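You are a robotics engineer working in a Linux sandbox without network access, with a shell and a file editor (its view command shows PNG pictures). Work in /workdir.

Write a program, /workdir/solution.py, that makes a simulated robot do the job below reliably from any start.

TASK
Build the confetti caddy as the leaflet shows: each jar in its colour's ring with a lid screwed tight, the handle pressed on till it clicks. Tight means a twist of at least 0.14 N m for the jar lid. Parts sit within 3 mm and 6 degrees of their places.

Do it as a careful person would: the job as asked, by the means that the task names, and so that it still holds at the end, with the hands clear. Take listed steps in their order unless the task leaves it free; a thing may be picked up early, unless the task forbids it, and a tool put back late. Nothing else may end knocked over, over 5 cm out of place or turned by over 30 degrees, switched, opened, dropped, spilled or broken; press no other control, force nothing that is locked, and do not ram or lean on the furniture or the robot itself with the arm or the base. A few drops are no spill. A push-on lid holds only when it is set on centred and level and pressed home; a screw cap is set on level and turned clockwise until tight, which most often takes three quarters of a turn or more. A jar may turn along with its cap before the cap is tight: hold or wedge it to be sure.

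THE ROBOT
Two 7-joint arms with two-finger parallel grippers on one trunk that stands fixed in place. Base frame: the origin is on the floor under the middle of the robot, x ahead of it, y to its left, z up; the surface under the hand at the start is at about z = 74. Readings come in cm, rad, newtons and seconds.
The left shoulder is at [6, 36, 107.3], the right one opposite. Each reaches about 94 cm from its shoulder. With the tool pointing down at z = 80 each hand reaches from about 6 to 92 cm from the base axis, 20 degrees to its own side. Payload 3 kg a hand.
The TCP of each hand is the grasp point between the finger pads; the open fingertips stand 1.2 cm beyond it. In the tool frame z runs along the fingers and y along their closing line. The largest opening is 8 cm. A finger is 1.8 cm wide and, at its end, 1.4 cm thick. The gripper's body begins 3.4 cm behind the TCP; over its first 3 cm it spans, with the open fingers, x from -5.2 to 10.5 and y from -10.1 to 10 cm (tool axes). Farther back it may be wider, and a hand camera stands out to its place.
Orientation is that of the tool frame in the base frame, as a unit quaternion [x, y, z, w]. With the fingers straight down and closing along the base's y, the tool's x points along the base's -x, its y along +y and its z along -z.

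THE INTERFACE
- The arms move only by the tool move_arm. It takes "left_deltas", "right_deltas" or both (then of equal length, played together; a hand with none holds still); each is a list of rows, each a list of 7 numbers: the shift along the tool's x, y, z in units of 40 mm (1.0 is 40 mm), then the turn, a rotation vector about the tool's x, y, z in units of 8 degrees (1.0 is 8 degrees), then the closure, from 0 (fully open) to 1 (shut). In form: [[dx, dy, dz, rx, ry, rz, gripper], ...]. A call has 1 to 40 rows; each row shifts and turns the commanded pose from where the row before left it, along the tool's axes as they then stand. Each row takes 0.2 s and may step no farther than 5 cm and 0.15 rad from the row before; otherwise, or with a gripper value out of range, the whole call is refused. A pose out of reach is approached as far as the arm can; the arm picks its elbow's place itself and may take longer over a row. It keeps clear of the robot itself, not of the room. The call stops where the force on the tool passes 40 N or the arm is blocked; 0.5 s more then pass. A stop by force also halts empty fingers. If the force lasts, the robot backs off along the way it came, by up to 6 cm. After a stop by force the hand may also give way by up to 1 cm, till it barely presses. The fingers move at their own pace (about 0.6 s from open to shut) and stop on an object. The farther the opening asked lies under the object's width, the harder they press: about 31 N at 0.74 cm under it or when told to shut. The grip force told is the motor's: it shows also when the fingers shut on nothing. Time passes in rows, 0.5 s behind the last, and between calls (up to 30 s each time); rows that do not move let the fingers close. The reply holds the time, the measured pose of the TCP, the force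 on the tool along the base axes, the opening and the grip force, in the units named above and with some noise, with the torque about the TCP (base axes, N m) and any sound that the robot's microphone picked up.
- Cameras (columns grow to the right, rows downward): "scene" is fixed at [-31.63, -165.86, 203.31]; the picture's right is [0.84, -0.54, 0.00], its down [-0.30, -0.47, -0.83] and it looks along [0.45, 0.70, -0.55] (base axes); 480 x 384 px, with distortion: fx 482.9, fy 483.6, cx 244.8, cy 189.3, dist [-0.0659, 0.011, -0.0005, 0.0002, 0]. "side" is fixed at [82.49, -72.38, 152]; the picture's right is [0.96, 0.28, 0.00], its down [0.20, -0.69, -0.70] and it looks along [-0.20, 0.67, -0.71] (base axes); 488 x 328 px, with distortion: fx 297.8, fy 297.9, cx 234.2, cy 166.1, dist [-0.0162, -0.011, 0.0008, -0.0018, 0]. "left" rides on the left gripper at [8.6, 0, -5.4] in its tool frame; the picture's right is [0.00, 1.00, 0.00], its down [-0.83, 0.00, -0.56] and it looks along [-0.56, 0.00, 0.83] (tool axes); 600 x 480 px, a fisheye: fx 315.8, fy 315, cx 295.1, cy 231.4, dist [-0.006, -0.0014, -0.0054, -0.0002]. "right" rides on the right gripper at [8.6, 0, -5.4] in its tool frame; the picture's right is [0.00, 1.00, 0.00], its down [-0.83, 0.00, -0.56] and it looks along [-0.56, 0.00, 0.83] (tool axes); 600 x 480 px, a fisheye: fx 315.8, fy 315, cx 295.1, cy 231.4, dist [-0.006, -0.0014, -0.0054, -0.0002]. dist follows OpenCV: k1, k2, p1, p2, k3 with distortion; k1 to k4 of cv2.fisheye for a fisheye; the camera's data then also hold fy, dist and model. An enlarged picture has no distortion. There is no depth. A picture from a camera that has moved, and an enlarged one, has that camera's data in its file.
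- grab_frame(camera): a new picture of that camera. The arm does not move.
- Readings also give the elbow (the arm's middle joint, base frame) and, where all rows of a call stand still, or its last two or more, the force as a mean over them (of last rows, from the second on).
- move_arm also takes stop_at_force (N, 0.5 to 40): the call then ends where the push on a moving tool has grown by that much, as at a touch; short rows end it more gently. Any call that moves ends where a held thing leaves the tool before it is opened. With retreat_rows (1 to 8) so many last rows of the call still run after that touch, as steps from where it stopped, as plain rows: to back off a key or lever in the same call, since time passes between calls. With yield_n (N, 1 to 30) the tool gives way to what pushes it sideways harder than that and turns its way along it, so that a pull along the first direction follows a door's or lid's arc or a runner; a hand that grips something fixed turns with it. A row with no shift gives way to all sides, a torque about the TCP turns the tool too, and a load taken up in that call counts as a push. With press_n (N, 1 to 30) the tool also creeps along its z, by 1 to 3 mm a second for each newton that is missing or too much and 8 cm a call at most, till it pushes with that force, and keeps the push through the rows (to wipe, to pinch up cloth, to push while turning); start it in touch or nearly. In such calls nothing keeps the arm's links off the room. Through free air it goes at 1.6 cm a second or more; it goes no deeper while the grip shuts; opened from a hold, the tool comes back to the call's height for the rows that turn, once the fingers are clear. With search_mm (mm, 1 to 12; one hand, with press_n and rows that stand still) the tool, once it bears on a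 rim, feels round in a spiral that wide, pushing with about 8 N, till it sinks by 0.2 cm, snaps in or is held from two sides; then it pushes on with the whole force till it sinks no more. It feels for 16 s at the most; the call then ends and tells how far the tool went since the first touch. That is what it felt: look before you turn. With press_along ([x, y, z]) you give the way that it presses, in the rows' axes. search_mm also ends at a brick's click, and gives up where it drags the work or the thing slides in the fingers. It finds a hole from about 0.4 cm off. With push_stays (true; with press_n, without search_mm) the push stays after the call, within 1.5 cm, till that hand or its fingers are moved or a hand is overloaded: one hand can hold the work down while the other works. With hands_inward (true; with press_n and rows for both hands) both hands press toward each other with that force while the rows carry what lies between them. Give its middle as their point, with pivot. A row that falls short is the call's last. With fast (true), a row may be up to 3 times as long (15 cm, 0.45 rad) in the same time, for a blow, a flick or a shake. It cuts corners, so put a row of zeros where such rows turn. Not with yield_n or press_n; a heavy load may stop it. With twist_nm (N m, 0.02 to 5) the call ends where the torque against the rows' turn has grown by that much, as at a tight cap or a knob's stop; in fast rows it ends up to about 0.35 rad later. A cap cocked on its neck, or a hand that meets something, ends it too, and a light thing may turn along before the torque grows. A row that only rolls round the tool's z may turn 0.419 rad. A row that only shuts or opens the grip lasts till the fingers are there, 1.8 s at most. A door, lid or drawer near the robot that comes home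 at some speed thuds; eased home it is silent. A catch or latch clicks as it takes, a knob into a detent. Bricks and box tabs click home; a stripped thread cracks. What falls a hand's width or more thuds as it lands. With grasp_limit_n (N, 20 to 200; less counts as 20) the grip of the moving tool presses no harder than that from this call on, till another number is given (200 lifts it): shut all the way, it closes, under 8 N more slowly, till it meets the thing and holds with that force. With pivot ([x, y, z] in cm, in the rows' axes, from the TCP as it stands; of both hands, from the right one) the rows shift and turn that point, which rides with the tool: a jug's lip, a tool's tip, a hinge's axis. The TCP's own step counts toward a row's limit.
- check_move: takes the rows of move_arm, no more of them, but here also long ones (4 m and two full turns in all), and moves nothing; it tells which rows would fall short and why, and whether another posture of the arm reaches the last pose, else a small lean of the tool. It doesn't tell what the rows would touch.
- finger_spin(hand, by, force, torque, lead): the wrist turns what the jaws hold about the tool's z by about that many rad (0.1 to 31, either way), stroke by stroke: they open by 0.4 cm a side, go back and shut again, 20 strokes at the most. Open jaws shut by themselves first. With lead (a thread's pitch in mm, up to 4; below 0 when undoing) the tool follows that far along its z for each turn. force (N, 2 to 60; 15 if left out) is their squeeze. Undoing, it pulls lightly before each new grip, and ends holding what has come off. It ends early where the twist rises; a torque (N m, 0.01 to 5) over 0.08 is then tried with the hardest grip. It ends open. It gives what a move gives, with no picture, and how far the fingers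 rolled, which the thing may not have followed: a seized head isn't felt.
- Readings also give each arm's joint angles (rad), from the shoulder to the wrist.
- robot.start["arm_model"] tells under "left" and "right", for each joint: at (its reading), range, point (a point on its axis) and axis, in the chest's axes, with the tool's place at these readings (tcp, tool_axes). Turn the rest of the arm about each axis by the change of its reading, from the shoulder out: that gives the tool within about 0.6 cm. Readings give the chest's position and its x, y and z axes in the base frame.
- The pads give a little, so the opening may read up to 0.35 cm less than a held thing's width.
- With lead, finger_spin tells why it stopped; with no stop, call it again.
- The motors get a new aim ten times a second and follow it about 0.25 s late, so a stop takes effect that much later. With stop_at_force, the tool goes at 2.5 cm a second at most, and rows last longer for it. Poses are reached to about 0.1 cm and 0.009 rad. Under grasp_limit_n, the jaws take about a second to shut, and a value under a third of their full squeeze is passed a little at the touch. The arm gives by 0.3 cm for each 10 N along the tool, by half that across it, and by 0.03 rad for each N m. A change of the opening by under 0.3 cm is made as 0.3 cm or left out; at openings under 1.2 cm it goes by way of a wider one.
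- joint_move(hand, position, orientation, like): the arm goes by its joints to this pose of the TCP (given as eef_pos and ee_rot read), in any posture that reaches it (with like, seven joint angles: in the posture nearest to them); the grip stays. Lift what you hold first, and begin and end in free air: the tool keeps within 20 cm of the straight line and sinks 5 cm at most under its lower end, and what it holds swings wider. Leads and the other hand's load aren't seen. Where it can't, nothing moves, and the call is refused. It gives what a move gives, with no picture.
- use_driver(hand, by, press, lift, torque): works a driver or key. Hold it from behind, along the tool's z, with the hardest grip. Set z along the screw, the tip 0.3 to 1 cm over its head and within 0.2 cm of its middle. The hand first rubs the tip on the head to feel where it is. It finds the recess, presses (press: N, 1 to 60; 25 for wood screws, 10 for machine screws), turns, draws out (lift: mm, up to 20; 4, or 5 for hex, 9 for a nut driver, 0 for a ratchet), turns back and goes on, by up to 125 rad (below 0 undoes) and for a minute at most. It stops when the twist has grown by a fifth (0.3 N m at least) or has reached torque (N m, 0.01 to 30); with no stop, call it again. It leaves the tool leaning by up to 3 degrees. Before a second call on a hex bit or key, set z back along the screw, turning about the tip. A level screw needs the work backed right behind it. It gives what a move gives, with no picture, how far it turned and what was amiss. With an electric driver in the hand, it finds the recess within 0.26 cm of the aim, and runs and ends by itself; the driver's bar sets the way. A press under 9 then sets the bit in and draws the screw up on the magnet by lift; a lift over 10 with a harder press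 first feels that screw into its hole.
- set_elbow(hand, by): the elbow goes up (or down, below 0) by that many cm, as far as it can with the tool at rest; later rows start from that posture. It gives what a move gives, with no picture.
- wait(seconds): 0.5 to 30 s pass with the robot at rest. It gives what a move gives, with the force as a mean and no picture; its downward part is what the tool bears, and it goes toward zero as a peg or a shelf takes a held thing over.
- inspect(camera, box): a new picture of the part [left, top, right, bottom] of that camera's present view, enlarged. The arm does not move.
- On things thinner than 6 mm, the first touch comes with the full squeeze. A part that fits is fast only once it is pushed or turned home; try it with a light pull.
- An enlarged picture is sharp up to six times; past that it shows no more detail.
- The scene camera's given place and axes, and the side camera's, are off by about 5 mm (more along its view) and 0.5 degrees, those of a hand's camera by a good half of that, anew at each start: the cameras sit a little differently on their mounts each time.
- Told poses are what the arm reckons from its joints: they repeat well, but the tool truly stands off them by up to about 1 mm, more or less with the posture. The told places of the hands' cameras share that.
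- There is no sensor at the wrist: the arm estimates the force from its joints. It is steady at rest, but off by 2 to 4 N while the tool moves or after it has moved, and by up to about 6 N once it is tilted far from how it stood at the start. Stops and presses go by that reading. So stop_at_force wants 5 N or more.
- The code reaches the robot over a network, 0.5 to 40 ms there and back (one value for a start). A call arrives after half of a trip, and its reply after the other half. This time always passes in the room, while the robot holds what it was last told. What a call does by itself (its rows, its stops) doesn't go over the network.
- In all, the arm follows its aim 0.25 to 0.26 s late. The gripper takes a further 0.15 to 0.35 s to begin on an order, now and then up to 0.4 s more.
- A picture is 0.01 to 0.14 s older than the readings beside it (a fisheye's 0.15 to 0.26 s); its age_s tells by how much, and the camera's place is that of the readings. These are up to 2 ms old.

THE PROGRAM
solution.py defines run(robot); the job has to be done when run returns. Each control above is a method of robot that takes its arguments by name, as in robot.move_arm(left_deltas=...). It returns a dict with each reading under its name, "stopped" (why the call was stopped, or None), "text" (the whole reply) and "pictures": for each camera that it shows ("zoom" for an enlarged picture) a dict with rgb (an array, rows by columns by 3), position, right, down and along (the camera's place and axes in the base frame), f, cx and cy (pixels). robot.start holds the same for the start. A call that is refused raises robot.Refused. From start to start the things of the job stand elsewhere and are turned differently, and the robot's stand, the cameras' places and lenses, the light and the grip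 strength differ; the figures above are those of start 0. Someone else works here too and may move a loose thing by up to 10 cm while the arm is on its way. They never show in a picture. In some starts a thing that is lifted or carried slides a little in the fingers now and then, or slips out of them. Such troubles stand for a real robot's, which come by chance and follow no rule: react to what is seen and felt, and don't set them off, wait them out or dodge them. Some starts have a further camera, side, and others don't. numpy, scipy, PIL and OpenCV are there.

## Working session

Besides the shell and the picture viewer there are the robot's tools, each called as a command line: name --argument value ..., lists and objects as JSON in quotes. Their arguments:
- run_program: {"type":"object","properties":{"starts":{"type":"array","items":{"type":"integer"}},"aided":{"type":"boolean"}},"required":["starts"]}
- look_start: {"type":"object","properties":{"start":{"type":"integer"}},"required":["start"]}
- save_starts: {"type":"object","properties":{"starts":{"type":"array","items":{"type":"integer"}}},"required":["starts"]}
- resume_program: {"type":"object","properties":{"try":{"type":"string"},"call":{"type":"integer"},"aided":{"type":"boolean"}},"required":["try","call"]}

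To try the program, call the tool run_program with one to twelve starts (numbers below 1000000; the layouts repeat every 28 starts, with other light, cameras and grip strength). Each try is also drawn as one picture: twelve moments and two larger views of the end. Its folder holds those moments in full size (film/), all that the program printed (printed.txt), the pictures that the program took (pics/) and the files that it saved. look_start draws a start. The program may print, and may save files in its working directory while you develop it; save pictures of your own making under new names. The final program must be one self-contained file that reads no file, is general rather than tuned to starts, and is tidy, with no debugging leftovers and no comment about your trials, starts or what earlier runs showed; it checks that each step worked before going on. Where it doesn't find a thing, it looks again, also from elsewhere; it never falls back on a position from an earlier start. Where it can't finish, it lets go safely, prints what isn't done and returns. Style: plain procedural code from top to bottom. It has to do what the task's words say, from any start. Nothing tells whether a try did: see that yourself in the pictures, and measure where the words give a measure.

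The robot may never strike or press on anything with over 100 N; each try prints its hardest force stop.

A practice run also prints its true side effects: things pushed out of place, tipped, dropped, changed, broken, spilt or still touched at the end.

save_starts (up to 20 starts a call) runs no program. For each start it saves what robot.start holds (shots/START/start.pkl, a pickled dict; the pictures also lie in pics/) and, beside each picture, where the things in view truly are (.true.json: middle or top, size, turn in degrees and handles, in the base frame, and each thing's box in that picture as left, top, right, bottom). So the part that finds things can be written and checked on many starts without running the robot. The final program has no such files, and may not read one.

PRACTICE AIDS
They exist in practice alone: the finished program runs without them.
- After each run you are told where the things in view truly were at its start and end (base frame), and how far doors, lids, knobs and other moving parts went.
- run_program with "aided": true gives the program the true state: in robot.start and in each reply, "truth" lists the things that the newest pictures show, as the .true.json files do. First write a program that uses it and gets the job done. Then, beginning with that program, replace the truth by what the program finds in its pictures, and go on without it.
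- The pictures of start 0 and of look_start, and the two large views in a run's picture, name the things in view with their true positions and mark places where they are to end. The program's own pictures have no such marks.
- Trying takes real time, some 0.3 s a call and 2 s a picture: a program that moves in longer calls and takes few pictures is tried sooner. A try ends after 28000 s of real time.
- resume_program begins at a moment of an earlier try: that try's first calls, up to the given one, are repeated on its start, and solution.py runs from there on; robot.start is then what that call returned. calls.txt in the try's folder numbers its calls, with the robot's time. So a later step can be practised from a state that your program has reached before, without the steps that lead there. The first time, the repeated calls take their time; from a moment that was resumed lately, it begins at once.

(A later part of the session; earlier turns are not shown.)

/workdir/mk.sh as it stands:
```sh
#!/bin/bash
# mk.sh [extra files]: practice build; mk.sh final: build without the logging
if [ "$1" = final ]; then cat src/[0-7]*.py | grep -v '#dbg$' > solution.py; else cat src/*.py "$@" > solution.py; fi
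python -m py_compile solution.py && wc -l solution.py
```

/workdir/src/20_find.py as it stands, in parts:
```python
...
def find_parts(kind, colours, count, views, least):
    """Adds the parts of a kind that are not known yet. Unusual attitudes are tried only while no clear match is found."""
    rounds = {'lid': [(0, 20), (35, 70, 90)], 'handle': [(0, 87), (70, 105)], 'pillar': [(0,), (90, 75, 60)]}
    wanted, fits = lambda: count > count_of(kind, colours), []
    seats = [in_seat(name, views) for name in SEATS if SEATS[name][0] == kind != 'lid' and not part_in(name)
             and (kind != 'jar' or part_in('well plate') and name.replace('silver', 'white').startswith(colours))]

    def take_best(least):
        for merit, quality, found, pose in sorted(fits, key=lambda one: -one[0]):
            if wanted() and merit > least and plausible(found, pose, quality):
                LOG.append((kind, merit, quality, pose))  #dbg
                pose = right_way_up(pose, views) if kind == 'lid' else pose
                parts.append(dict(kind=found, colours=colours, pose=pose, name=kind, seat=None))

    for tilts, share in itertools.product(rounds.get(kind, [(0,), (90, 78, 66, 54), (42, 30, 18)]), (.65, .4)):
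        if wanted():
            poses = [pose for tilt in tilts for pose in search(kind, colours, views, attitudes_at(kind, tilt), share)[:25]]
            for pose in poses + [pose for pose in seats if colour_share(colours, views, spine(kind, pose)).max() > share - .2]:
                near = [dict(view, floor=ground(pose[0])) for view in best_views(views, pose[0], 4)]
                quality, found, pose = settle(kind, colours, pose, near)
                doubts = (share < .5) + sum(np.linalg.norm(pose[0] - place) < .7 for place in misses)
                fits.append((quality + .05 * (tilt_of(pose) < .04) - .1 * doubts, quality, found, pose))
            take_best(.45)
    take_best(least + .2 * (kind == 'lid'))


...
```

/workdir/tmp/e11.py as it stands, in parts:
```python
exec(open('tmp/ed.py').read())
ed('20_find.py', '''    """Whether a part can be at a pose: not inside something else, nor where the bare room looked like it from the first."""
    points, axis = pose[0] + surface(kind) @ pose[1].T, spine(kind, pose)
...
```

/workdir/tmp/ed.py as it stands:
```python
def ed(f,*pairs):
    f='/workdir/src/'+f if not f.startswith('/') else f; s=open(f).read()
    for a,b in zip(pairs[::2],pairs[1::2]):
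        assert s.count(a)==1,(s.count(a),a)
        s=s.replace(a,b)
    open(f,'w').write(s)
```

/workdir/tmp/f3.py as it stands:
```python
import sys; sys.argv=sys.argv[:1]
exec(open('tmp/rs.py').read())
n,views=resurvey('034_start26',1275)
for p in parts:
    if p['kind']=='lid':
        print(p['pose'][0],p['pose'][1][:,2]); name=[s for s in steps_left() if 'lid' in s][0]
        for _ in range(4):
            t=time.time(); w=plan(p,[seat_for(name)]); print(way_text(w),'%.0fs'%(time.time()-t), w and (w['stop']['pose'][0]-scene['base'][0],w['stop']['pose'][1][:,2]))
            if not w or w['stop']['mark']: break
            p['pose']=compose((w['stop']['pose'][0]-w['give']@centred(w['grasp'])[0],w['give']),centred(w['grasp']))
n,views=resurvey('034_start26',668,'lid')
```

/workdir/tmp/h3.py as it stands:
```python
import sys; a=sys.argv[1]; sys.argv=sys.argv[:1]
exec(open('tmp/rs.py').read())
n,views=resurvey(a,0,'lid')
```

```bash
cd /workdir && cat src/50_survey.py src/60_handle.py
```

```text
# ---------------------------------------------------------------- looking round

def sweep(robot, middle, rows, sides, height):
    """Takes pictures with both hands at each distance ahead (rows) and to the side."""
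    views = []
    for i, side in enumerate(sides):
        for x in rows[::(-1) ** i]:
            for hand in HANDS:
                raise_elbow(robot, hand)
            move(robot, **{hand: [(np.array([x, middle + SIDE[hand] * side, height]), DOWN)] for hand in HANDS})
            views += [wide_view(robot, hand) for hand in HANDS]
    return views


def find_base(views, mat):
    yaws = np.arctan2(mat[1][1, 0], mat[1][0, 0]) + np.radians(np.arange(-30, 31, 3))
    base, _ = find_slab('base', views, mat[0], 17, 44, yaws)
    base = lock_on('base', base, best_views(views, base[0], 4), 2, .25, turn(np.arange(-.3, .31, .02)[:, None] * UP))
    return fit('base', base, best_views(views, base[0], 4), [.4, .4, .05, 0, 0, .02])


def find_work(robot, shift):
    """Finds the mat and the base, and measures the cameras' mounts by looking at the base from several sides."""
    views = sweep(robot, shift, [44, 56], [17], 105)
    mat, _ = find_slab('mat', views, np.array([65, 0]), 45, 75, np.radians(np.arange(-12, 13, 2)))
    base = find_base(views, mat)
    if match('base', base, views) < .3:
        raise Trouble('the base is not in sight')
    scene.update({'mat': mat, 'first mat': mat, 'base': base})
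    for hand in HANDS:
        park(robot, OTHER[hand])
        for yaw, tilt, back, height in (-90, 10, 2, 99), (-20, 25, 16, 95), (50, 0, 4, 99):
            yaw, tilt, bearing = np.radians([yaw * SIDE[hand], tilt, -25 * SIDE[hand]])
            pose = base[0] * [1, 1, 0] + height * UP - back * heading(yaw), pointing(yaw, tilt, bearing)
            move(robot, **{hand: [within_reach(hand, pose, 70)]})
            views += [close_view(robot, hand, base[0], 14), wide_view(robot, hand)]
    base, count = calibrate(views, calibrate(views, base)[0])
    if count < 3:
        raise Trouble("the base's holes do not show")
    mat = lock_on('mat', mat, views, 2, .25, turn(np.arange(-.06, .061, .01)[:, None] * UP))
    scene['base'], scene['first mat'] = base, fit('mat', mat, views, [1, 1, 0, 0, 0, .01])
    scene['wood'] = {hand: tints_at([view for view in views if view['hand'] == hand],
                                    base[0] + flat_grid(0, 5, 11, 1).reshape(-1, 3) @ base[1].T) for hand in HANDS}


def track_caddy(views, reach):
    """Measures anew where the base lies, or the plate on it; the seated parts go with it. Tells how well it matches."""
    plate = part_in('well plate')
    kind, pose = ('plate', plate['pose']) if plate else ('base', scene['base'])
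    views = [unobstructed(view, kind, pose[0]) for view in views]
    found = pose
    for wide, step, turns in [(reach, .3, np.arange(-12, 13) * .025)] * (reach > 2) + [(min(reach, 2), .15, np.arange(-5, 6) * .012)]:
        found = lock_on(kind, found, views, wide, step, turn(turns[:, None] * UP))
    found = fit(kind, found, views, [.2, .2, .15, 0, 0, .015], .25)
    quality = match(kind, found, views)
    note('caddy', kind=kind, before=pose, pose=found, quality=quality, seen=share_seen(kind, found, views[0]))  #dbg
    if quality > .3:
        scene['base'] = raised(found, scene['base'][0][2] - pose[0][2])
        for part in parts:
            part['pose'] = seat_for(part['seat'])['pose'] if part['seat'] else part['pose']
    return quality


def find_fixtures(views):
    """Measures anew where the caddy, the mat and the pillars' rack lie."""
    near = best_views(views, scene['base'][0], 4)
    if track_caddy(near, 2) < .55 and track_caddy(near, 11) < .3:
        raise Trouble('the caddy is not where it was')
    mat = lock_on('mat', scene['mat'], views, 11, .4, turn(np.arange(-.24, .25, .015)[:, None] * UP))
    mat = fit('mat', mat, views, [1, 1, 0, 0, 0, .02], .6)
    if 'stand' in scene:
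        scene['stand'] = compose(mat, compose(invert(scene['mat']), scene['stand']))
    scene['mat'] = mat
    yaws = np.arctan2(mat[1][1, 0], mat[1][0, 0]) + np.radians(np.arange(-6, 7, 3))
    scene['rack'], _ = find_slab('rack', views, mat[0], 14, 41, yaws)


def fit_resting(kind, start, views):
    """Fits a resting part to the pictures; one that nearly stands upright or lies flat is taken to do so exactly."""
    if kind == 'plate':
        return fit(kind, start, views, [.2, .2, .05, .005, .005, .02], .3)
    p, R = pose = fit(kind, start, views, [.15, .15, .06, .06, .06, .06], .25)
    if tilt_of(pose) < .08 and tilt_of(start) < .2:
        pose = fit(kind, (np.append(p[:2], start[0][2]), turn(swing(R[:, 2], UP)) @ R), views, [.2, .2, .04, 0, 0, 0], .2)
    elif lies_flat(kind, pose):
        R = tipped(np.radians(LYING[kind]) - tilt_of(pose), np.arctan2(R[1, 2], R[0, 2])) @ R
        pose = fit(kind, (resting(kind, p, R), R), views, [.2, .2, .04, 0, 0, .06], .2)
    return pose


def refit(part, views):
    """Measures a resting part's pose anew; tells how well it matches the pictures."""
    kind, (p, R) = part['kind'], part['pose']
    views = [unobstructed(view, kind, p, part) for view in views]
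    fits = [fit_resting(kind, start, views) for start in ((p, R), lock_on(kind, (p, R), views, .5, .1))]
    quality, pose = max(((match(kind, pose, views), pose) for pose in fits), key=lambda found: found[0])
    part['pose'] = pose = on_ground(kind, pose)
    note('refit', kind=kind, before=(p, R), pose=pose, quality=quality, seen=share_seen(kind, pose, views[-1]))  #dbg
    return quality


def check_seats(views):
    """Measures the seated parts anew. One that is off its seat counts as loose again; one that is gone is forgotten."""
    covered = ('plate', 'pillar') if part_in('well plate') else ()
    for part in [part for part in parts if part['seat'] and part['kind'] not in covered]:
        near = best_views(views, part['pose'][0], 6)
        if 'jar' in part['kind'] and not part.get('fast'):
            clear = [unobstructed(view, 'jar', part['pose'][0], part) for view in near]
            part['kind'] = settle('jar', part['colours'], part['pose'], clear)[1]
        if refit(part, near) < .2:
            parts[:] = others(part)
        elif sits_in(part, part['seat']):
            part['pose'] = seat_for(part['seat'])['pose']
        else:
            part['seat'] = None


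def survey(robot):
    """Looks over the whole work surface and finds all loose parts anew; from further places, too, if some are missing."""
    for hand in HANDS:
        park(robot, hand)
        set_grip(robot, hand, 8)
    x, y, _ = scene['base'][0]
    parts[:], views = [part for part in parts if part['seat']], []
    for ahead, sides, least in (0, [40, 17], .34), (-4, [28, 46], .29), (2, [34, 14], .23):
        views += sweep(robot, y, [max(x - 28 + ahead, 38), x - 16 + ahead, x - 4 + ahead], sides, 97)
        find_fixtures(views)
        check_seats(views)
        if not count_of('plate', ()):
            find_plate(views)
        for kind, colours, count in STOCK:
            find_parts(kind, colours, count, views, least)
        if count_of('plate', ()) and all(count_of(kind, colours) >= count for kind, colours, count in STOCK):
            if not first_look['views']:
                first_look.update(views=views, parts=[dict(part) for part in parts])
            break
    name_jars(views)
    for part, name in itertools.product(parts, SEATS):
        if part['name'] in (name, 'pillar') and SEATS[name][0] in part['kind'] and sits_in(part, name):
            part.update(seat=name, pose=seat_for(name)['pose'])
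    tools = [part['pose'][0] for part in parts if part['kind'] in TOOL_HOLES and not part['seat'] and tilt_of(part['pose']) < .2]
    if len(tools) == 2 and np.linalg.norm(tools[0] - tools[1]) < 7:
        yaw = np.arctan2(*(tools[0] - tools[1])[1::-1]) + np.pi / 2
        scene['stand'] = np.append(np.mean(tools, 0)[:2], SLABS['stand'][2]), turn(UP * yaw)
    if 'stand' in scene:
        near = best_views(views, scene['stand'][0], 6)
        stand = lock_on('stand', scene['stand'], near, 1, .15, turn(np.arange(-8, 9)[:, None] * .03 * UP))
        scene['stand'] = fit('stand', stand, near, [.2, .2, 0, 0, 0, .03])
    note('survey', scene=scene, parts=parts, mounts=mounts, views=len(views))  #dbg


# ---------------------------------------------------------------- picking and placing

def aim(part, pose, near):
    """The tool pose, in an orientation near the given one, at which a gripped part has a given pose."""
    p, R = part['grasp']
    tool = pose[1] @ R.T if part['kind'] == 'plate' else turn(swing(near @ R[:, 2], pose[1][:, 2])) @ near
    return pose[0] - tool @ p, tool


def check_neighbours(part, view):
    """Makes sure that the loose parts round a part, as far as they show, still are where they were."""
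    for other in others(part):
        kind, pose = other['kind'], other['pose']
        if not other['seat'] and np.linalg.norm(pose[0] - part['pose'][0]) < 16:
            clear = unobstructed(view, kind, pose[0], other)
            if share_seen(kind, pose, clear) > .6:
                quality = match(kind, lock_on(kind, pose, [clear], .4, .1), [clear])
                note('neighbour', kind=kind, pose=pose, quality=quality)  #dbg
                if quality < .12:
                    raise Trouble(f'a {kind} beside the {part["name"]} has moved')


def look_at(robot, hand, part, earlier=None):
    """Measures a resting part from close by, together with an earlier picture or with a wide one that shows its neighbours."""
    if earlier is None:
        earlier = wide_view(robot, hand)
        check_neighbours(part, earlier)
    place = part['pose'][0]
    view = close_view(robot, hand, place, 14 if part['kind'] == 'plate' else 6)
    if refit(part, [earlier, view]) < .25 or match(part['kind'], part['pose'], [view]) < .15:
        misses.append(place)
        raise Trouble(f'the {part["name"]} is not where it was')
    return view


def slipped_poses(part, pose, tool, views):
    """Fits of a gripped part to the pictures, starting from where it may have slid, leant or swung to between the pads."""
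    kind, across, pads = part['kind'], tool[1][:, 1], tool[0] + np.outer([.25, -.4, .9], tool[1][:, 2])
    if kind == 'plate':
        return [fit(kind, pose, views, size * np.array([.1, .1, .15, .03, .03, .05]), size * .3, pose[1]) for size in (1, 2, 4)]
    sight = unit(pose[0] - tool[0] - tool[1] @ CAMERA_PLACE)
    if kind != 'lid' and abs(sight @ pose[1][:, 2]) > .93:
        # Seen end-on, a swivel cannot be told from a shift, so only small shifts across the line of sight are measured.
        start = lock_on(kind, pose, views, .25, .05, frame=np.column_stack([np.cross(across, sight), across, sight]))
        return [fit(kind, start, views, [.03, .03, .03, .01, .01, .01], .1)]
    down, reach = unit(across[2] * across - UP), .4 if kind == 'lid' else 1.4
    frame, starts = np.column_stack([down, np.cross(across, down) * .5, across]), []
    for swivel in 0, *np.outer([.03, .06, .11, .18, .26, .35, .45], [-1, 1]).ravel():
        leans = [turned(pose, swivel * across + a * np.cross(across, pose[1][:, 2]), pads[0]) for a in np.linspace(-.06, .06, 7)]
        slides = [lock_on(kind, (p + .3 * reach * down, R), views, reach, .07, frame=frame) for p, R in leans]
        starts.append(max(slides, key=lambda start: match(kind, start, views)))
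    starts = pose, starts[0], *sorted(starts[1:], key=lambda start: -match(kind, start, views))[:3]
    fits = [fit(kind, start, views, [.08, .05, .08, .015, .025, .015], .2, tool[1], pads[0]) for start in starts]
    return [found for found in fits if within(dict(part, pose=found), pads, .2).any()]


def locate_held(part, tool, views, doubt):
    """Measures where a part that may have slid in the fingers is; a new pose must match better by doubt, a far one by more."""
    kind, pose = part['kind'], compose(tool, part['grasp'])
    choices = pose, *slipped_poses(part, pose, tool, views)
    qualities = [match(kind, choice, views) for choice in choices]
    changes = np.array([np.linalg.norm(surface(kind) @ (R - pose[1]).T + p - pose[0], axis=1).max() for p, R in choices])
    best = np.argmax(qualities - doubt * (changes > 0) - .4 * np.minimum(changes, .6))
    part['pose'] = choices[best]
    note('hold', kind=kind, before=pose, pose=part['pose'], quality=qualities[best], seen=share_seen(kind, pose, views[0]), tool=tool, all=qualities, choices=choices, changes=changes)  #dbg
    if qualities[best] < .2:
        raise Trouble(f'the {part["name"]} does not sit in the fingers as it should')
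    part['grasp'] = compose(invert(tool), part['pose'])


def holds(hand, part):
    return abs(readings[hand + '_gripper_width'] - part['width'] + .1) < .45


def check_hold(robot, hand, doubt=.06):
    """Makes sure that the hand still carries its part and measures how that sits; gives the picture taken."""
    part, tool = loads[hand], tool_pose(hand)
    if not holds(hand, part):
        raise Trouble(f'the {part["name"]} has slipped in the fingers')
    view = close_view(robot, hand, compose(tool, part['grasp'])[0] - UP * 2, 14 if part['kind'] == 'plate' else 7)
    locate_held(part, tool, [view], doubt)
    return view


def grip(robot, hand, part):
    """Shuts the fingers on a part, which centres it between them."""
    set_grip(robot, hand, 0)
    if not holds(hand, part):
        set_grip(robot, hand, part['width'] + PLAY)
        raise Trouble(f'the fingers missed the {part["name"]}')
    part['grasp'] = centred(compose(invert(tool_pose(hand)), part['pose']))
    loads[hand] = part


def reach_for(robot, part, way):
    """Brings the open fingers round a part, looking at it on the way down, and shuts them."""
    hand = way['hand']
    part.update(pose=way['start'], grasp=way['grasp'], width=way['width'])
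    goal = lambda: aim(part, part['pose'], way['take'])
    park(robot, OTHER[hand])
    set_grip(robot, hand, opening(part['kind'], part['pose'], way))
    top = (part['pose'][0] + surface(part['kind']) @ part['pose'][1].T)[:, 2].max()
    gap = max(top - goal()[0][2], 0) + 1.8
    travel(robot, hand, drawn_back(goal(), gap + 4))
    view = look_at(robot, hand, part)
    move(robot, **{hand: [drawn_back(goal(), gap)]})
    look_at(robot, hand, part, view)
    move(robot, **{hand: [drawn_back(goal(), gap)]})
    if feel(robot, hand, goal(), 7) and np.linalg.norm(tool_pose(hand)[0] - goal()[0]) > .25:
        raise Trouble(f'the fingers met something beside the {part["name"]}')
    grip(robot, hand, part)
    part['origin'] = seat_for(part['seat']) if part['seat'] else dict(pose=part['pose'], depth=2.2, mark=None)


def lift(robot, hand):
    """Draws the gripped part straight up out of its place; a jar that leans in a ring is set upright first."""
    part = loads[hand]
    part['seat'] = None
    for ring in [seat_for(f'{colour} jar') for colour in RINGS if 'jar' in part['kind'] and tilt_of(part['pose']) > .1]:
        if np.linalg.norm(part['pose'][0] - ring['pose'][0]) < 1.2:
            move(robot, **{hand: [aim(part, raised(ring['pose'], .4), tool_pose(hand)[1])]})
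            part['origin'] = ring
    end = raised(tool_pose(hand), 6)
    if feel(robot, hand, end, 20, .5):
        raise Trouble(f'the {part["name"]} did not come along')
    check_hold(robot, hand, -.03)


def find_seat(robot, hand, name, view):
    """The pose of a seat as seen from where the hand is: by the whole caddy first, then by its hole, ring or jar."""
    shows = name == 'well plate' or track_caddy([wide_view(robot, hand)], .8) > .3
    seat = seat_for(name)
    (p, R), mark = seat['pose'], seat['mark']
    if mark in MARK_HEIGHTS:
        pose = np.append(p[:2], scene['base'][0][2] + MARK_HEIGHTS[mark]), R
        view = unobstructed(view, mark, pose[0], part_in(name.replace('lid', 'jar')))
        found = fit(mark, lock_on(mark, pose, [view], .25, .06), [view], [.1, .1, .02, 0, 0, 0], .15)
        note('mark', kind=mark, before=pose, pose=found, quality=match(mark, found, [view]), seen=share_seen(mark, found, view))  #dbg
        if match(mark, found, [view]) > .3:
            p, shows = np.append(found[0][:2], p[2]), True
    if not shows:
        raise Trouble('the caddy is not where it was')
    return p, R


def sink(robot, hand, height, stop):
    """Lowers the tool until what it holds bears; where that is above the given height, feels for the way in."""
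    left = lambda: tool_pose(hand)[0][2] - height
    push = lambda force: feel(robot, hand, raised(tool_pose(hand), -left() - .6), force, .2)

    def hop(blocked, count, shifted):
        # A long part would swivel in the fingers if it were dragged, so it hops outward from the first touch.
        first = tool_pose(hand)
        for k in range(1, count + 1):
            if left() > blocked:
                move(robot, **{hand: [raised(tool_pose(hand), .5), raised(shifted(first, np.sqrt(k) * heading(2.4 * k)), .5)]})
                push(6)
                note('search', name=stop.get('name'), left=left())  #dbg

    push(7)
    note('touch', name=stop.get('name'), left=left())  #dbg
    if stop['mark'] == 'ring':
        hop(stop['depth'] - .8, 12, lambda pose, way: (pose[0] + .15 * way, pose[1]))
    for twist in (.01, -.02, .03, -.04) * (stop['depth'] > 0):
        if left() < .35 or stop['mark'] == 'ring' and left() > stop['depth'] - .8:
            break
        press(robot, hand, 10)
        p, R = tool_pose(hand)
        if left() > max(stop['depth'] - .45, .35):
            press(robot, hand, 12, search_mm=3)
        elif left() > .35 and stop['mark'] == 'tool hole':
            mouth = np.append(loads[hand]['pose'][0][:2], scene['base'][0][2] + MARK_HEIGHTS['tool hole'])
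            hop(.35, 18, lambda pose, way: turned(pose, .022 * way, mouth))
            break
        elif left() > .35:
            play(robot, {hand: [(p + .3 * UP, R), (p + .3 * UP, turn(UP * twist) @ R)]})
        push(7)
        note('search', name=stop.get('name'), left=left())  #dbg
    return left()


def set_down(robot, hand, stop, near):
    """Brings the carried part to a seat or a rest and lowers it until it bears there."""
    part, pose = loads[hand], stop['pose']
    travel(robot, hand, raised(aim(part, pose, near), stop['depth'] + 2.5))
    view = check_hold(robot, hand)
    if stop['mark']:
        pose = find_seat(robot, hand, stop['name'], view)
    goal = aim(part, pose, near)
    move(robot, **{hand: [raised(goal, stop['depth'] + 2), raised(goal, stop['depth'] + .6)]})
    part['pose'] = pose
    left = sink(robot, hand, goal[0][2], stop)
    part['pose'] = compose(tool_pose(hand), part['grasp'])
    if left > .5 or stop['mark'] and left < -.5:
        raise Trouble(f'the {part["name"]} did not go home')


def let_go(robot, hand, seat):
    """Opens the fingers, draws them off and checks that the part has stayed."""
    part = loads.pop(hand)
    set_grip(robot, hand, opening(part['kind'], part['pose'], dict(part, play=PLAY)))
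    part['seat'] = seat
    move(robot, **{hand: [drawn_back(tool_pose(hand), distance) for distance in (4, 6)]})
    quality = refit(part, [close_view(robot, hand, part['pose'][0], 14 if part['kind'] == 'plate' else 6)])
    if quality < .2 or seat and not sits_in(part, seat):
        part['seat'] = None
        raise Trouble(f'the {part["name"]} did not stay where it was put')
    if seat:
        note('seated', name=seat, pose=part['pose'], seat=seat_for(seat)['pose'])  #dbg
        part['pose'] = seat_for(seat)['pose']


def bring(robot, part, goals, way):
    """Brings a part to one of its goals, by way of rests where that needs another grip. The hand still holds it there."""
    for _ in range(5):
        if way is None:
            break
        note('way', name=part['name'], way=way)  #dbg
        if way['stop'].get('name') == 'well plate':
            # The plate will hide the base, so the base is measured beforehand from the same posture.
            park(robot, OTHER[way['hand']])
            travel(robot, way['hand'], (way['stop']['pose'][0] + UP * (way['stop']['depth'] + 4.3), way['give']))
            if track_caddy([wide_view(robot, way['hand'])], .8) < .3:
                raise Trouble('the base is not where it was')
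        reach_for(robot, part, way)
        lift(robot, way['hand'])
        set_down(robot, way['hand'], way['stop'], way['arc'][0] if way['stop']['mark'] == 'jar' else way['give'])
        if any(way['stop'] is goal for goal in goals):
            return way
        let_go(robot, way['hand'], None)
        way = plan(part, goals)
    raise Trouble(f'no way to bring the {part["name"]} to its place')


def put_away(robot, hand):
    """Puts a carried part back where it came from, or else on a free place that suits the grip."""
    part, tries = loads[hand], 0
    with contextlib.suppress(Trouble):
        check_hold(robot, hand, -.03)
    for stop in part['origin'], *rests_for(part, False), *rests_for(part, True):
        costs = grasp_costs(part, stop['pose'], [dict(part, play=PLAY, penalty=0)], obstacles(part))[HANDS.index(hand), 0]
        if hand in loads and tries < 2 and np.isfinite(costs.min()):
            tries += 1
            with contextlib.suppress(Trouble):
                park(robot, OTHER[hand])
                set_down(robot, hand, stop, tool_choices(stop['pose'], part['grasp'])[1][costs.argmin()])
                let_go(robot, hand, stop.get('name'))


def rise(robot, hand):
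    """Takes a hand up and away; an arm whose shoulder or wrist has flipped goes back into its usual posture."""
    p, R = tool = tool_pose(hand)
    clear = (p - 8 * R[:, 2], R) if R[2, 2] > -.3 else drawn_back(tool, 5)
    angles = readings[hand + '_joint angles']
    flipped = abs(angles[0]) > 1.8 or abs(angles[2]) > 1.8 or angles[5] < 0
    height = 106 if flipped else 0 if hand in loads else 100
    play(robot, {hand: line(hand, tool, clear) + line(hand, clear, raised(clear, max(height - clear[0][2], 0)))})
    if flipped:
        place, usual = PARKED[hand][0] + 8 * UP, [.3 * SIDE[hand], .1, 0, 2, 0, 1, .3 * SIDE[hand]]
        readings.update(robot.joint_move(hand=hand, position=place.tolist(), orientation=[0, 1, 0, 0], like=usual))


def free_hands(robot):
    """Leaves both hands empty and clear of the work, whatever they were doing."""
    for hand in sorted(HANDS, key=lambda hand: hand in loads):
        if hand in loads and readings[hand + '_gripper_width'] > .5:
            rise(robot, hand)
            put_away(robot, hand)
        if loads.pop(hand, None) and readings[hand + '_gripper_width'] > .5:
            feel(robot, hand, raised(tool_pose(hand), TABLE + 1 - tool_pose(hand)[0][2]), 7)
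        set_grip(robot, hand, min(readings[hand + '_gripper_width'] + PLAY, 8))
        rise(robot, hand)
```

```bash
cd /workdir && cat src/70_job.py src/90_debug.py; cat tmp/rs.py
```

```text
# ---------------------------------------------------------------- lids

def screw_in_place(robot, hand, jar, arc, angle):
    """Turns a lid clockwise on its jar, stroke by stroke, under a light push."""
    while angle > 0:
        start, stroke = tool_pose(hand), min(angle, max(len(arc) - 1, 1) * AROUND[1])
        axis = compose(start, jar['grasp'])[0]
        turning = lambda pose, by: [(axis + turn(UP * a) @ (pose[0] - axis), turn(UP * a) @ pose[1])
                                    for a in np.linspace(0, by, int(abs(by) / .14) + 2)]
        if press(robot, hand, 6, turning(start, -stroke)) or not holds(hand, jar):
            raise Trouble(f'the lid of the {jar["name"]} does not turn')
        angle -= stroke
        note('stroke', stroke=stroke, drop=start[0][2] - tool_pose(hand)[0][2])  #dbg
        if angle > 0:
            back = turning(raised(turning(start, -stroke)[-1], tool_pose(hand)[0][2] - start[0][2]), min(stroke, angle))
            set_grip(robot, hand, jar['width'] + PLAY)
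            play(robot, {hand: [raised(pose, .3) for pose in back]})
            move(robot, **{hand: back[-1:]})
            set_grip(robot, hand, 0)


def hand_over(robot, part, giver, taker, width):
    """Shuts one hand on a part that the other holds, and opens the other."""
    held = dict(part)
    part['width'] = width
    try:
        grip(robot, taker, part)
    except Trouble:
        part.update(held)
        raise
    del loads[giver]
    set_grip(robot, giver, held['width'] + 2.2)
    if not holds(taker, part):
        raise Trouble(f'the {part["name"]} has slipped out of the {taker} hand')


def meeting_place(hand, height):
    """A place in the air before the caddy where the hands can work together."""
    x, y, _ = scene['base'][0]
    return np.array([max(x - 14, 52), y / 2 + 4 * SIDE[hand], height])


def sideways(hand, bearing):
    """The orientation of a level tool that points toward the other arm's side, by a bearing from straight ahead."""
    return pointing(-bearing * SIDE[hand], 1.62, -bearing * SIDE[hand])


def take_over(robot, hand, part, R, height, width):
    """Takes a part from the other hand, coming from the side in an orientation R and gripping it at a height."""
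    beside = lambda gap: (part['pose'][0] + height * part['pose'][1][:, 2] - (gap + .25) * R[:, 2], R)
    set_grip(robot, hand, width + 2.2)
    travel(robot, hand, beside(8))
    part['pose'] = fit(part['kind'], part['pose'], [close_view(robot, hand, part['pose'][0], 7)], [.1, .1, 0, 0, 0, 0], .3, R)
    move(robot, **{hand: [beside(3)]})
    if feel(robot, hand, beside(0), 8):
        raise Trouble(f'the {hand} hand met the {part["name"]} too early')
    hand_over(robot, part, OTHER[hand], hand, width)


def withdraw(robot, hand):
    p, R = tool_pose(hand)
    move(robot, **{hand: [(p - 8 * R[:, 2], R)]})
    park(robot, hand)


def tighten(robot, hand, jar):
    """Holds a lifted jar by its body with the other hand and turns its lid until the twist is high enough."""
    helper = OTHER[hand]
    travel(robot, hand, aim(jar, (meeting_place(hand, 97), LEVEL), DOWN))
    check_hold(robot, hand)
    carry = dict(jar), tool_pose(hand)[1]
    take_over(robot, helper, jar, sideways(helper, 1.35), -2.2, 3.8)
    p, axes = jar['pose']
    over = p + 4.95 * axes[:, 2], turn(swing(UP, axes[:, 2])) @ DOWN
    move(robot, **{hand: [over]})
    readings.update(robot.finger_spin(hand=hand, by=9, force=20, torque=.22, lead=3.5))
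    note('spin', text=readings['text'][-130:], stopped=readings['stopped'])  #dbg
    jar['fast'] = 'rose to the torque' in str(readings['stopped'])
    move(robot, **{hand: [over]})
    close_view(robot, helper, jar['pose'][0], 7); note('spun', name=jar['name'])  #dbg
    # The felt twist is noisy, so a last stroke goes on until the lightly shut fingers slide on the lid.
    set_grip(robot, hand, 0, grasp_limit_n=24)
    play(robot, {hand: [(over[0], over[1] @ turn(UP * angle)) for angle in np.linspace(.1, .8, 8)]})
    set_grip(robot, hand, 5.6, grasp_limit_n=200)
    close_view(robot, helper, jar['pose'][0], 7); note('spun', name=jar['name'])  #dbg
    move(robot, **{hand: [aim(carry[0], jar['pose'], carry[1])]})
    hand_over(robot, jar, helper, hand, 3.4)
    withdraw(robot, helper)
    check_hold(robot, hand, -.03)


def close_jar(robot, name, part, way):
    """Starts a lid on a seated jar, takes the jar out to tighten the lid, and puts it back into its ring."""
    jar, ring = part_in(name.replace('lid', 'jar')), seat_for(name.replace('lid', 'jar'))
    if part is jar:
        reach_for(robot, jar, dict(way, take=way['arc'][0]))
    else:
        lidded.add(jar['colours'])
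        way = bring(robot, part, [way['goal']], way)
        parts[:] = others(part)
        jar.update(kind='closed jar', width=part['width'], grasp=compose(part['grasp'], (-UP * LID_ON_JAR, LEVEL)), origin=ring)
        loads[way['hand']] = jar
    hand = way['hand']
    screw_in_place(robot, hand, jar, way['arc'], 4.4)
    lift(robot, hand)
    tighten(robot, hand, jar)
    set_down(robot, hand, ring, way['give'])
    let_go(robot, hand, ring['name'])
    if not jar['fast']:
        raise Trouble(f'the {name} did not get tight')


# ---------------------------------------------------------------- the job

def move_aside(robot, part, suits):
    """Brings a part to a rest that suits; tells whether there was a way to."""
    rests = [rest for lying in (False, True) for rest in rests_for(part, lying) if suits(rest)]
    way = plan(part, rests)
    if way:
        let_go(robot, bring(robot, part, rests, way)['hand'], None)
    return way


def clear_round_base(robot):
    """Moves aside the lids and the handle where the built caddy would keep the hands from them."""
    caddy = [block(scene['base'], 6.25, 12.5, .2, 80.2), block(scene['base'], 3.4, 6.2, 2.2, 86), block(scene['base'], 0, 10.6, 1, 87)]
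    for part in parts:
        if part['kind'] in ('lid', 'handle') and not part['seat'] and distances(part['pose'][0], caddy) < 12:
            ways = grasps(part['kind'])
            cost = lambda pose: grasp_costs(part, pose, ways, np.vstack([obstacles(part), caddy])).min()
            if cost(part['pose']) > 8:
                move_aside(robot, part, lambda rest: cost(rest['pose']) < 3)


def turn_over(robot, lid):
    """Passes a lid that lies open side up to the other hand, which takes it by its top and puts it down the right way."""
    lid['pose'] = lid['pose'][0], lid['pose'][1] @ DOWN
    move_aside(robot, lid, lambda rest: tilt_of(rest['pose']) < .1)
    way = plan(lid, rests_for(lid, False))
    if way:
        giver, taker = way['hand'], OTHER[way['hand']]
        reach_for(robot, lid, way)
        lift(robot, giver)
        travel(robot, giver, aim(lid, (meeting_place(taker, 100), sideways(giver, 1.55) @ DOWN), sideways(giver, 1.55)))
        check_hold(robot, giver)
        take_over(robot, taker, lid, sideways(taker, 1.55) @ turn(-1.57 * SIDE[taker] * UP), -.5, 3.4)
        lid['grasp'] = lid['grasp'][0], lid['grasp'][1] @ DOWN
        withdraw(robot, giver)
        put_away(robot, taker)


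def push_out(robot, part):
    """Pushes a lying part along its axis to where there is more room; tells whether there was a way to."""
    push = abs(part['pose'][1][2, 2]) < .3 and plan_push(part)
    if push:
        hand, start, end = push
        note('push', hand=hand, start=start, end=end)  #dbg
        park(robot, OTHER[hand])
        set_grip(robot, hand, 0)
        travel(robot, hand, drawn_back(start, 5))
        if not feel(robot, hand, start, 7):
            feel(robot, hand, end, 10)
        clear = tool_pose(hand)[0] + unit(start[0] - end[0]), start[1]
        move(robot, **{hand: [clear, drawn_back(clear, 5)]})
    return push


def make_room(robot, part):
    """Frees a part that cannot be gripped by a push, or by taking its nearest neighbours away, seated jars included."""
    apart = lambda thing: np.linalg.norm((thing['pose'][0] - part['pose'][0])[:2])
    near = [other for other in others(part) if apart(other) < 13 and (not other['seat'] or 'jar' in other['kind'])]
    for other in sorted(near, key=apart)[:3]:
        if push_out(robot, part):
            return
        if move_aside(robot, other, lambda rest: apart(rest) > 14) and move_aside(robot, part, lambda rest: True):
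            return
    push_out(robot, part)


def press_handle(robot, handle, way):
    """Pushes the handle down on its post with the shut fingertips, harder and harder until it clicks."""
    hand, R = way['hand'], way['give']
    clicked = lambda: any('snap' in sound for sound in sounds)
    if not clicked():
        park(robot, OTHER[hand])
        touching = handle['pose'][0] + 4.2 * UP - 1.15 * R[:, 2], R
        travel(robot, hand, raised(touching, 3))
        set_grip(robot, hand, 0)
        feel(robot, hand, raised(touching, -1), 6, .2)
        for force in 12, 18, 24, 30:
            if not clicked():
                press(robot, hand, force)
                note('press', force=force, z=tool_pose(hand)[0] - touching[0], clicked=clicked())  #dbg
        if not clicked():
            feel(robot, hand, raised(tool_pose(hand), -.4), 8, .05)
        move(robot, **{hand: [raised(touching, 5)]})
    handle['fast'] = clicked()
    if not handle['fast']:
        raise Trouble('the handle did not click')


def steps_left():
    """The steps that are not done; a lid has to be tight on a seated jar, and the handle has to have clicked."""
    done = [part['seat'] for part in parts if part['kind'] != 'handle']
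    done += [part['seat'].replace('jar', 'lid') for part in parts if part['seat'] and part.get('fast')]
    return [name for name in SEATS if name not in done]


def parts_for(name):
    """The parts that could go to a seat: upright ones before others, near ones before far ones."""
    kind, begun = SEATS[name][0], part_in(name.replace('lid', 'jar'))
    if begun and begun['kind'] != 'jar':
        return [begun]
    loose = [part for part in parts if part['name'] in (name, kind) and part['name'] != 'jar' and not part['seat']]
    return sorted(loose, key=lambda part: (tilt_of(part['pose']) > .1, np.linalg.norm(part['pose'][0] - seat_for(name)['pose'][0])))


def next_step(robot):
    """The next step of the leaflet; among steps of one kind, an easy one goes before an awkward one."""
    left, options = steps_left(), []
    for name in [name for name in left if SEATS[name][0] == SEATS[left[0]][0]]:
        for part in parts_for(name)[:3]:
            seat = seat_for(part['seat'] or name)
            way = plan(part, [seat])
            if way:
                options.append((name, part, dict(way, goal=seat)))
                if way['cost'] < 2 * REGRASP:
                    return options[-1]
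    if not options:
        for part in parts_for(left[0])[:1]:
            (turn_over if part['kind'] == 'lid' and tilt_of(part['pose']) > 2.4 else make_room)(robot, part)
        raise Trouble(f'no part for the {left[0]} is in sight and in reach')
    return min(options, key=lambda option: option[2]['cost'])


def build(robot):
    while steps_left():
        name, part, way = next_step(robot)
        if SEATS[name][0] == 'lid':
            close_jar(robot, name, part, way)
        elif part['seat']:
            press_handle(robot, part, way)
        else:
            sounds.clear()
            let_go(robot, bring(robot, part, [way['goal']], way)['hand'], name)
        note('done', name=name)  #dbg


def run(robot):
    readings.update(robot.start)
    fewest, idle = len(SEATS), 0
    while idle < 5:
        try:
            if 'wood' not in scene:
                find_work(robot, (0, 6, -6, 3, -3)[idle])
            survey(robot)
            if not steps_left():
                break
            clear_round_base(robot)
            build(robot)
        except (Trouble, robot.Refused) as trouble:
            print('Looking again:', trouble)
            note('trouble', text=str(trouble))  #dbg
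            with contextlib.suppress(robot.Refused):
                free_hands(robot)
        idle = 0 if len(steps_left()) < fewest else idle + 1
        fewest = min(fewest, len(steps_left()))
    for hand in HANDS:
        with contextlib.suppress(Trouble, robot.Refused, KeyError):
            park(robot, hand)
    print('Not done: ' + ', '.join(steps_left()) if steps_left() else 'The caddy is built.')


import pickle, time, traceback, copy
LOG, NOTES, COUNT = [], [], dict(calls=0, pictures=0)


def note(tag, **data):
    NOTES.append(copy.deepcopy(dict(data, tag=tag, time=readings.get('time'), call=COUNT['calls'], picture=COUNT['pictures'], truth=COUNT.get('truth'))))
    if tag in ('done', 'trouble', 'survey'):
        pickle.dump(NOTES, open('notes.pkl', 'wb'))
    if tag in ('done', 'survey'):
        pickle.dump(dict(scene=scene, parts=parts, mounts=mounts, lidded=lidded, closures=closures), open('state%d.pkl' % COUNT['calls'], 'wb'))


def log_move(paths, options):
    NOTES.append(dict(tag='move', call=COUNT['calls'], time=readings['time'], options=options, stopped=readings['stopped'], text=readings['text'],
                      ends={h: p[-1] for h, p in paths.items()}, tools={h: tool_pose(h) for h in paths}))


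class Watched:
    def __init__(self, robot):
        self.robot, self.start, self.Refused = robot, robot.start, robot.Refused

    def __getattr__(self, name):
        def call(**arguments):
            COUNT['calls'] += 1
            reply = getattr(self.robot, name)(**arguments)
            if reply.get('pictures'):
                COUNT['pictures'] += 1
                COUNT['truth'] = [(t['name'], t.get('centre'), t.get('yaw'), t.get('tilt')) for t in reply.get('truth', [])]
            return reply
        return call


plain_run = run


def run(robot):
    began = time.time()
    try:
        plain_run(Watched(robot))
    except Exception:
        print(*[l for l in traceback.format_exc().splitlines() if "File" in l][-3:], traceback.format_exc().splitlines()[-1])
    pickle.dump(NOTES, open('notes.pkl', 'wb'))
    print('sim %.0f real %.0f calls %d' % (readings['time'], time.time() - began, COUNT['calls']))
# rs.py RUN call [v]: the survey that ended at or after this call, anew with the present code
exec(open('tmp/dev.py').read()); load_src('00','10','20','30','40','50','60','70')
def resurvey(d,call,verbose=False):
    S=[n for n in notes(d) if n['tag']=='survey']; k=next(i for i,n in enumerate(S) if n['call']>=call)
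    n0,v0=replay_survey(d,0); first_look.update(views=v0,parts=list(n0['parts']))
    n,allviews=replay_survey(d,k); old=list(parts); b=scene['base'][0]*[1,1,0]
    if k==0: first_look.update(views=[],parts=[])
    lidded.clear(); lidded.update(p['colours'] for m in S[:k+2] for p in m['parts'] if p['kind']=='closed jar'); lidded.update((m['name'].split()[0].replace('silver','white'),)+(('wood',) if 'gold' in m['name'] else ()) for m in notes(d) if m['tag']=='way' and 0 and m['call']<call)
    lidded.update((m['way']['stop']['name'].split()[0].replace('silver','white'),)+(('wood',) if 'gold' in m['way']['stop']['name'] else ()) for m in notes(d) if m['tag']=='way' and m['way']['stop']['mark']=='jar' and m['call']<n['call'])
    parts[:]=[p for p in old if p['seat']]; LOG.clear(); t=time.time()
    for m in range(12,len(allviews)+1,12):
        views=allviews[:m]
        if not count_of('plate',()): find_plate(views)
        for kind,colours,count in STOCK: find_parts(kind,colours,count,views,[.34,.29,.23][m//12-1])
        if all(count_of(kind, colours) >= count for kind, colours, count in STOCK): break
    name_jars(views)
    txt=lambda p:'%s %s %d'%(p['kind'] if 'jar' not in p['kind'] else p['name']+'*'*('closed' in p['kind']),(p['pose'][0]-b).round(1).tolist(),np.degrees(tilt_of(p['pose'])))
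    differs=lambda A,B:[txt(p) for p in A if not any(p['kind']==q['kind'] and np.linalg.norm(p['pose'][0]-q['pose'][0])<.5 for q in B)]
    print(d,n['call'],'views',m,'%.0fs'%(time.time()-t),'gone',differs(old,parts),'new',differs(parts,old),'missing',[kind for kind,c,m in STOCK if count_of(kind,c)<m],flush=True)
    if verbose:
        for l in LOG:
            if l[0]==verbose or verbose=='all' and l[0]!='plate': print('   ',l[0],(l[3][0]-b).round(1),l[3][1][:,2].round(2),'%.2f %.2f'%l[1:3])
    return n,views
if __name__=='__main__' and len(sys.argv)>2: resurvey(sys.argv[1],int(sys.argv[2]),sys.argv[3] if len(sys.argv)>3 else False)
```

```bash
cd /workdir && export OMP_NUM_THREADS=1; python - <<'E'
exec(open('tmp/ed.py').read())
ed('20_find.py', "'lid': [(0, 20), (35, 70, 90)]", "'lid': [(0, 20), (70, 90)]")
E
(python tmp/h3.py 035_start0 & python tmp/h3.py 031_start11; wait) 2>&1 | cut -c1-250; python tmp/f3.py 2>&1 | tail -9 | cut -c1-250
```

```text
035_start0 47 views 12 32s gone ['lid [1.5, 35.7, 77.4] 40'] new [] missing ['lid']
    lid [-13.4 -30.3  75.5] [0. 0. 1.] 0.94 0.89
    lid [-15.3 -37.4  75.5] [0. 0. 1.] 0.93 0.88
    lid [-15.9 -15.8  75.5] [0. 0. 1.] 0.91 0.86
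    lid [ -7.7 -29.2  75.5] [0. 0. 1.] 0.85 0.80
    lid [-21.8 -23.4  74.7] [0. 0. 1.] 0.85 0.80
031_start11 47 views 12 50s gone ['lid [19.8, 0.8, 75.0] 29'] new ['lid [7.7, -36.4, 75.5] 0'] missing []
    lid [-15.2 -29.2  75.5] [0. 0. 1.] 0.93 0.88
    lid [ -6.2 -32.   75.5] [0. 0. 1.] 0.90 0.85
    lid [-13.  -21.   75.5] [0. 0. 1.] 0.89 0.84
    lid [-13.2 -36.7  75.5] [0. 0. 1.] 0.89 0.84
    lid [ -7.3 -38.8  75.5] [0. 0. 1.] 0.87 0.82
    lid [  7.7 -36.4  75.5] [0. 0. 1.] 0.51 0.56
[53.891 -8.804 75.507] [ 0.  0. -1.]
None 0s None
034_start26 668 views 12 16s gone ['lid [15.9, -38.5, 74.8] 26'] new ['lid [-3.7, -3.3, 82.0] 89'] missing []
    lid [-14.3 -34.   75.6] [-0.01 -0.01  1.  ] 0.95 0.90
    lid [ -6.6 -32.7  75.6] [-0.01 -0.02  1.  ] 0.93 0.88
    lid [ -7.7 -25.2  75.6] [-0.02 -0.03  1.  ] 0.91 0.86
    lid [ -7.8 -37.6  75.5] [-0.01 -0.01  1.  ] 0.90 0.85
    lid [-22.1 -20.8  74.8] [0. 0. 1.] 0.78 0.73
    lid [-3.7 -3.3 82. ] [-0.16 -0.99  0.01] 0.47 0.47
```

```bash
cd /workdir && ./mk.sh
```

```text
1878 solution.py
```

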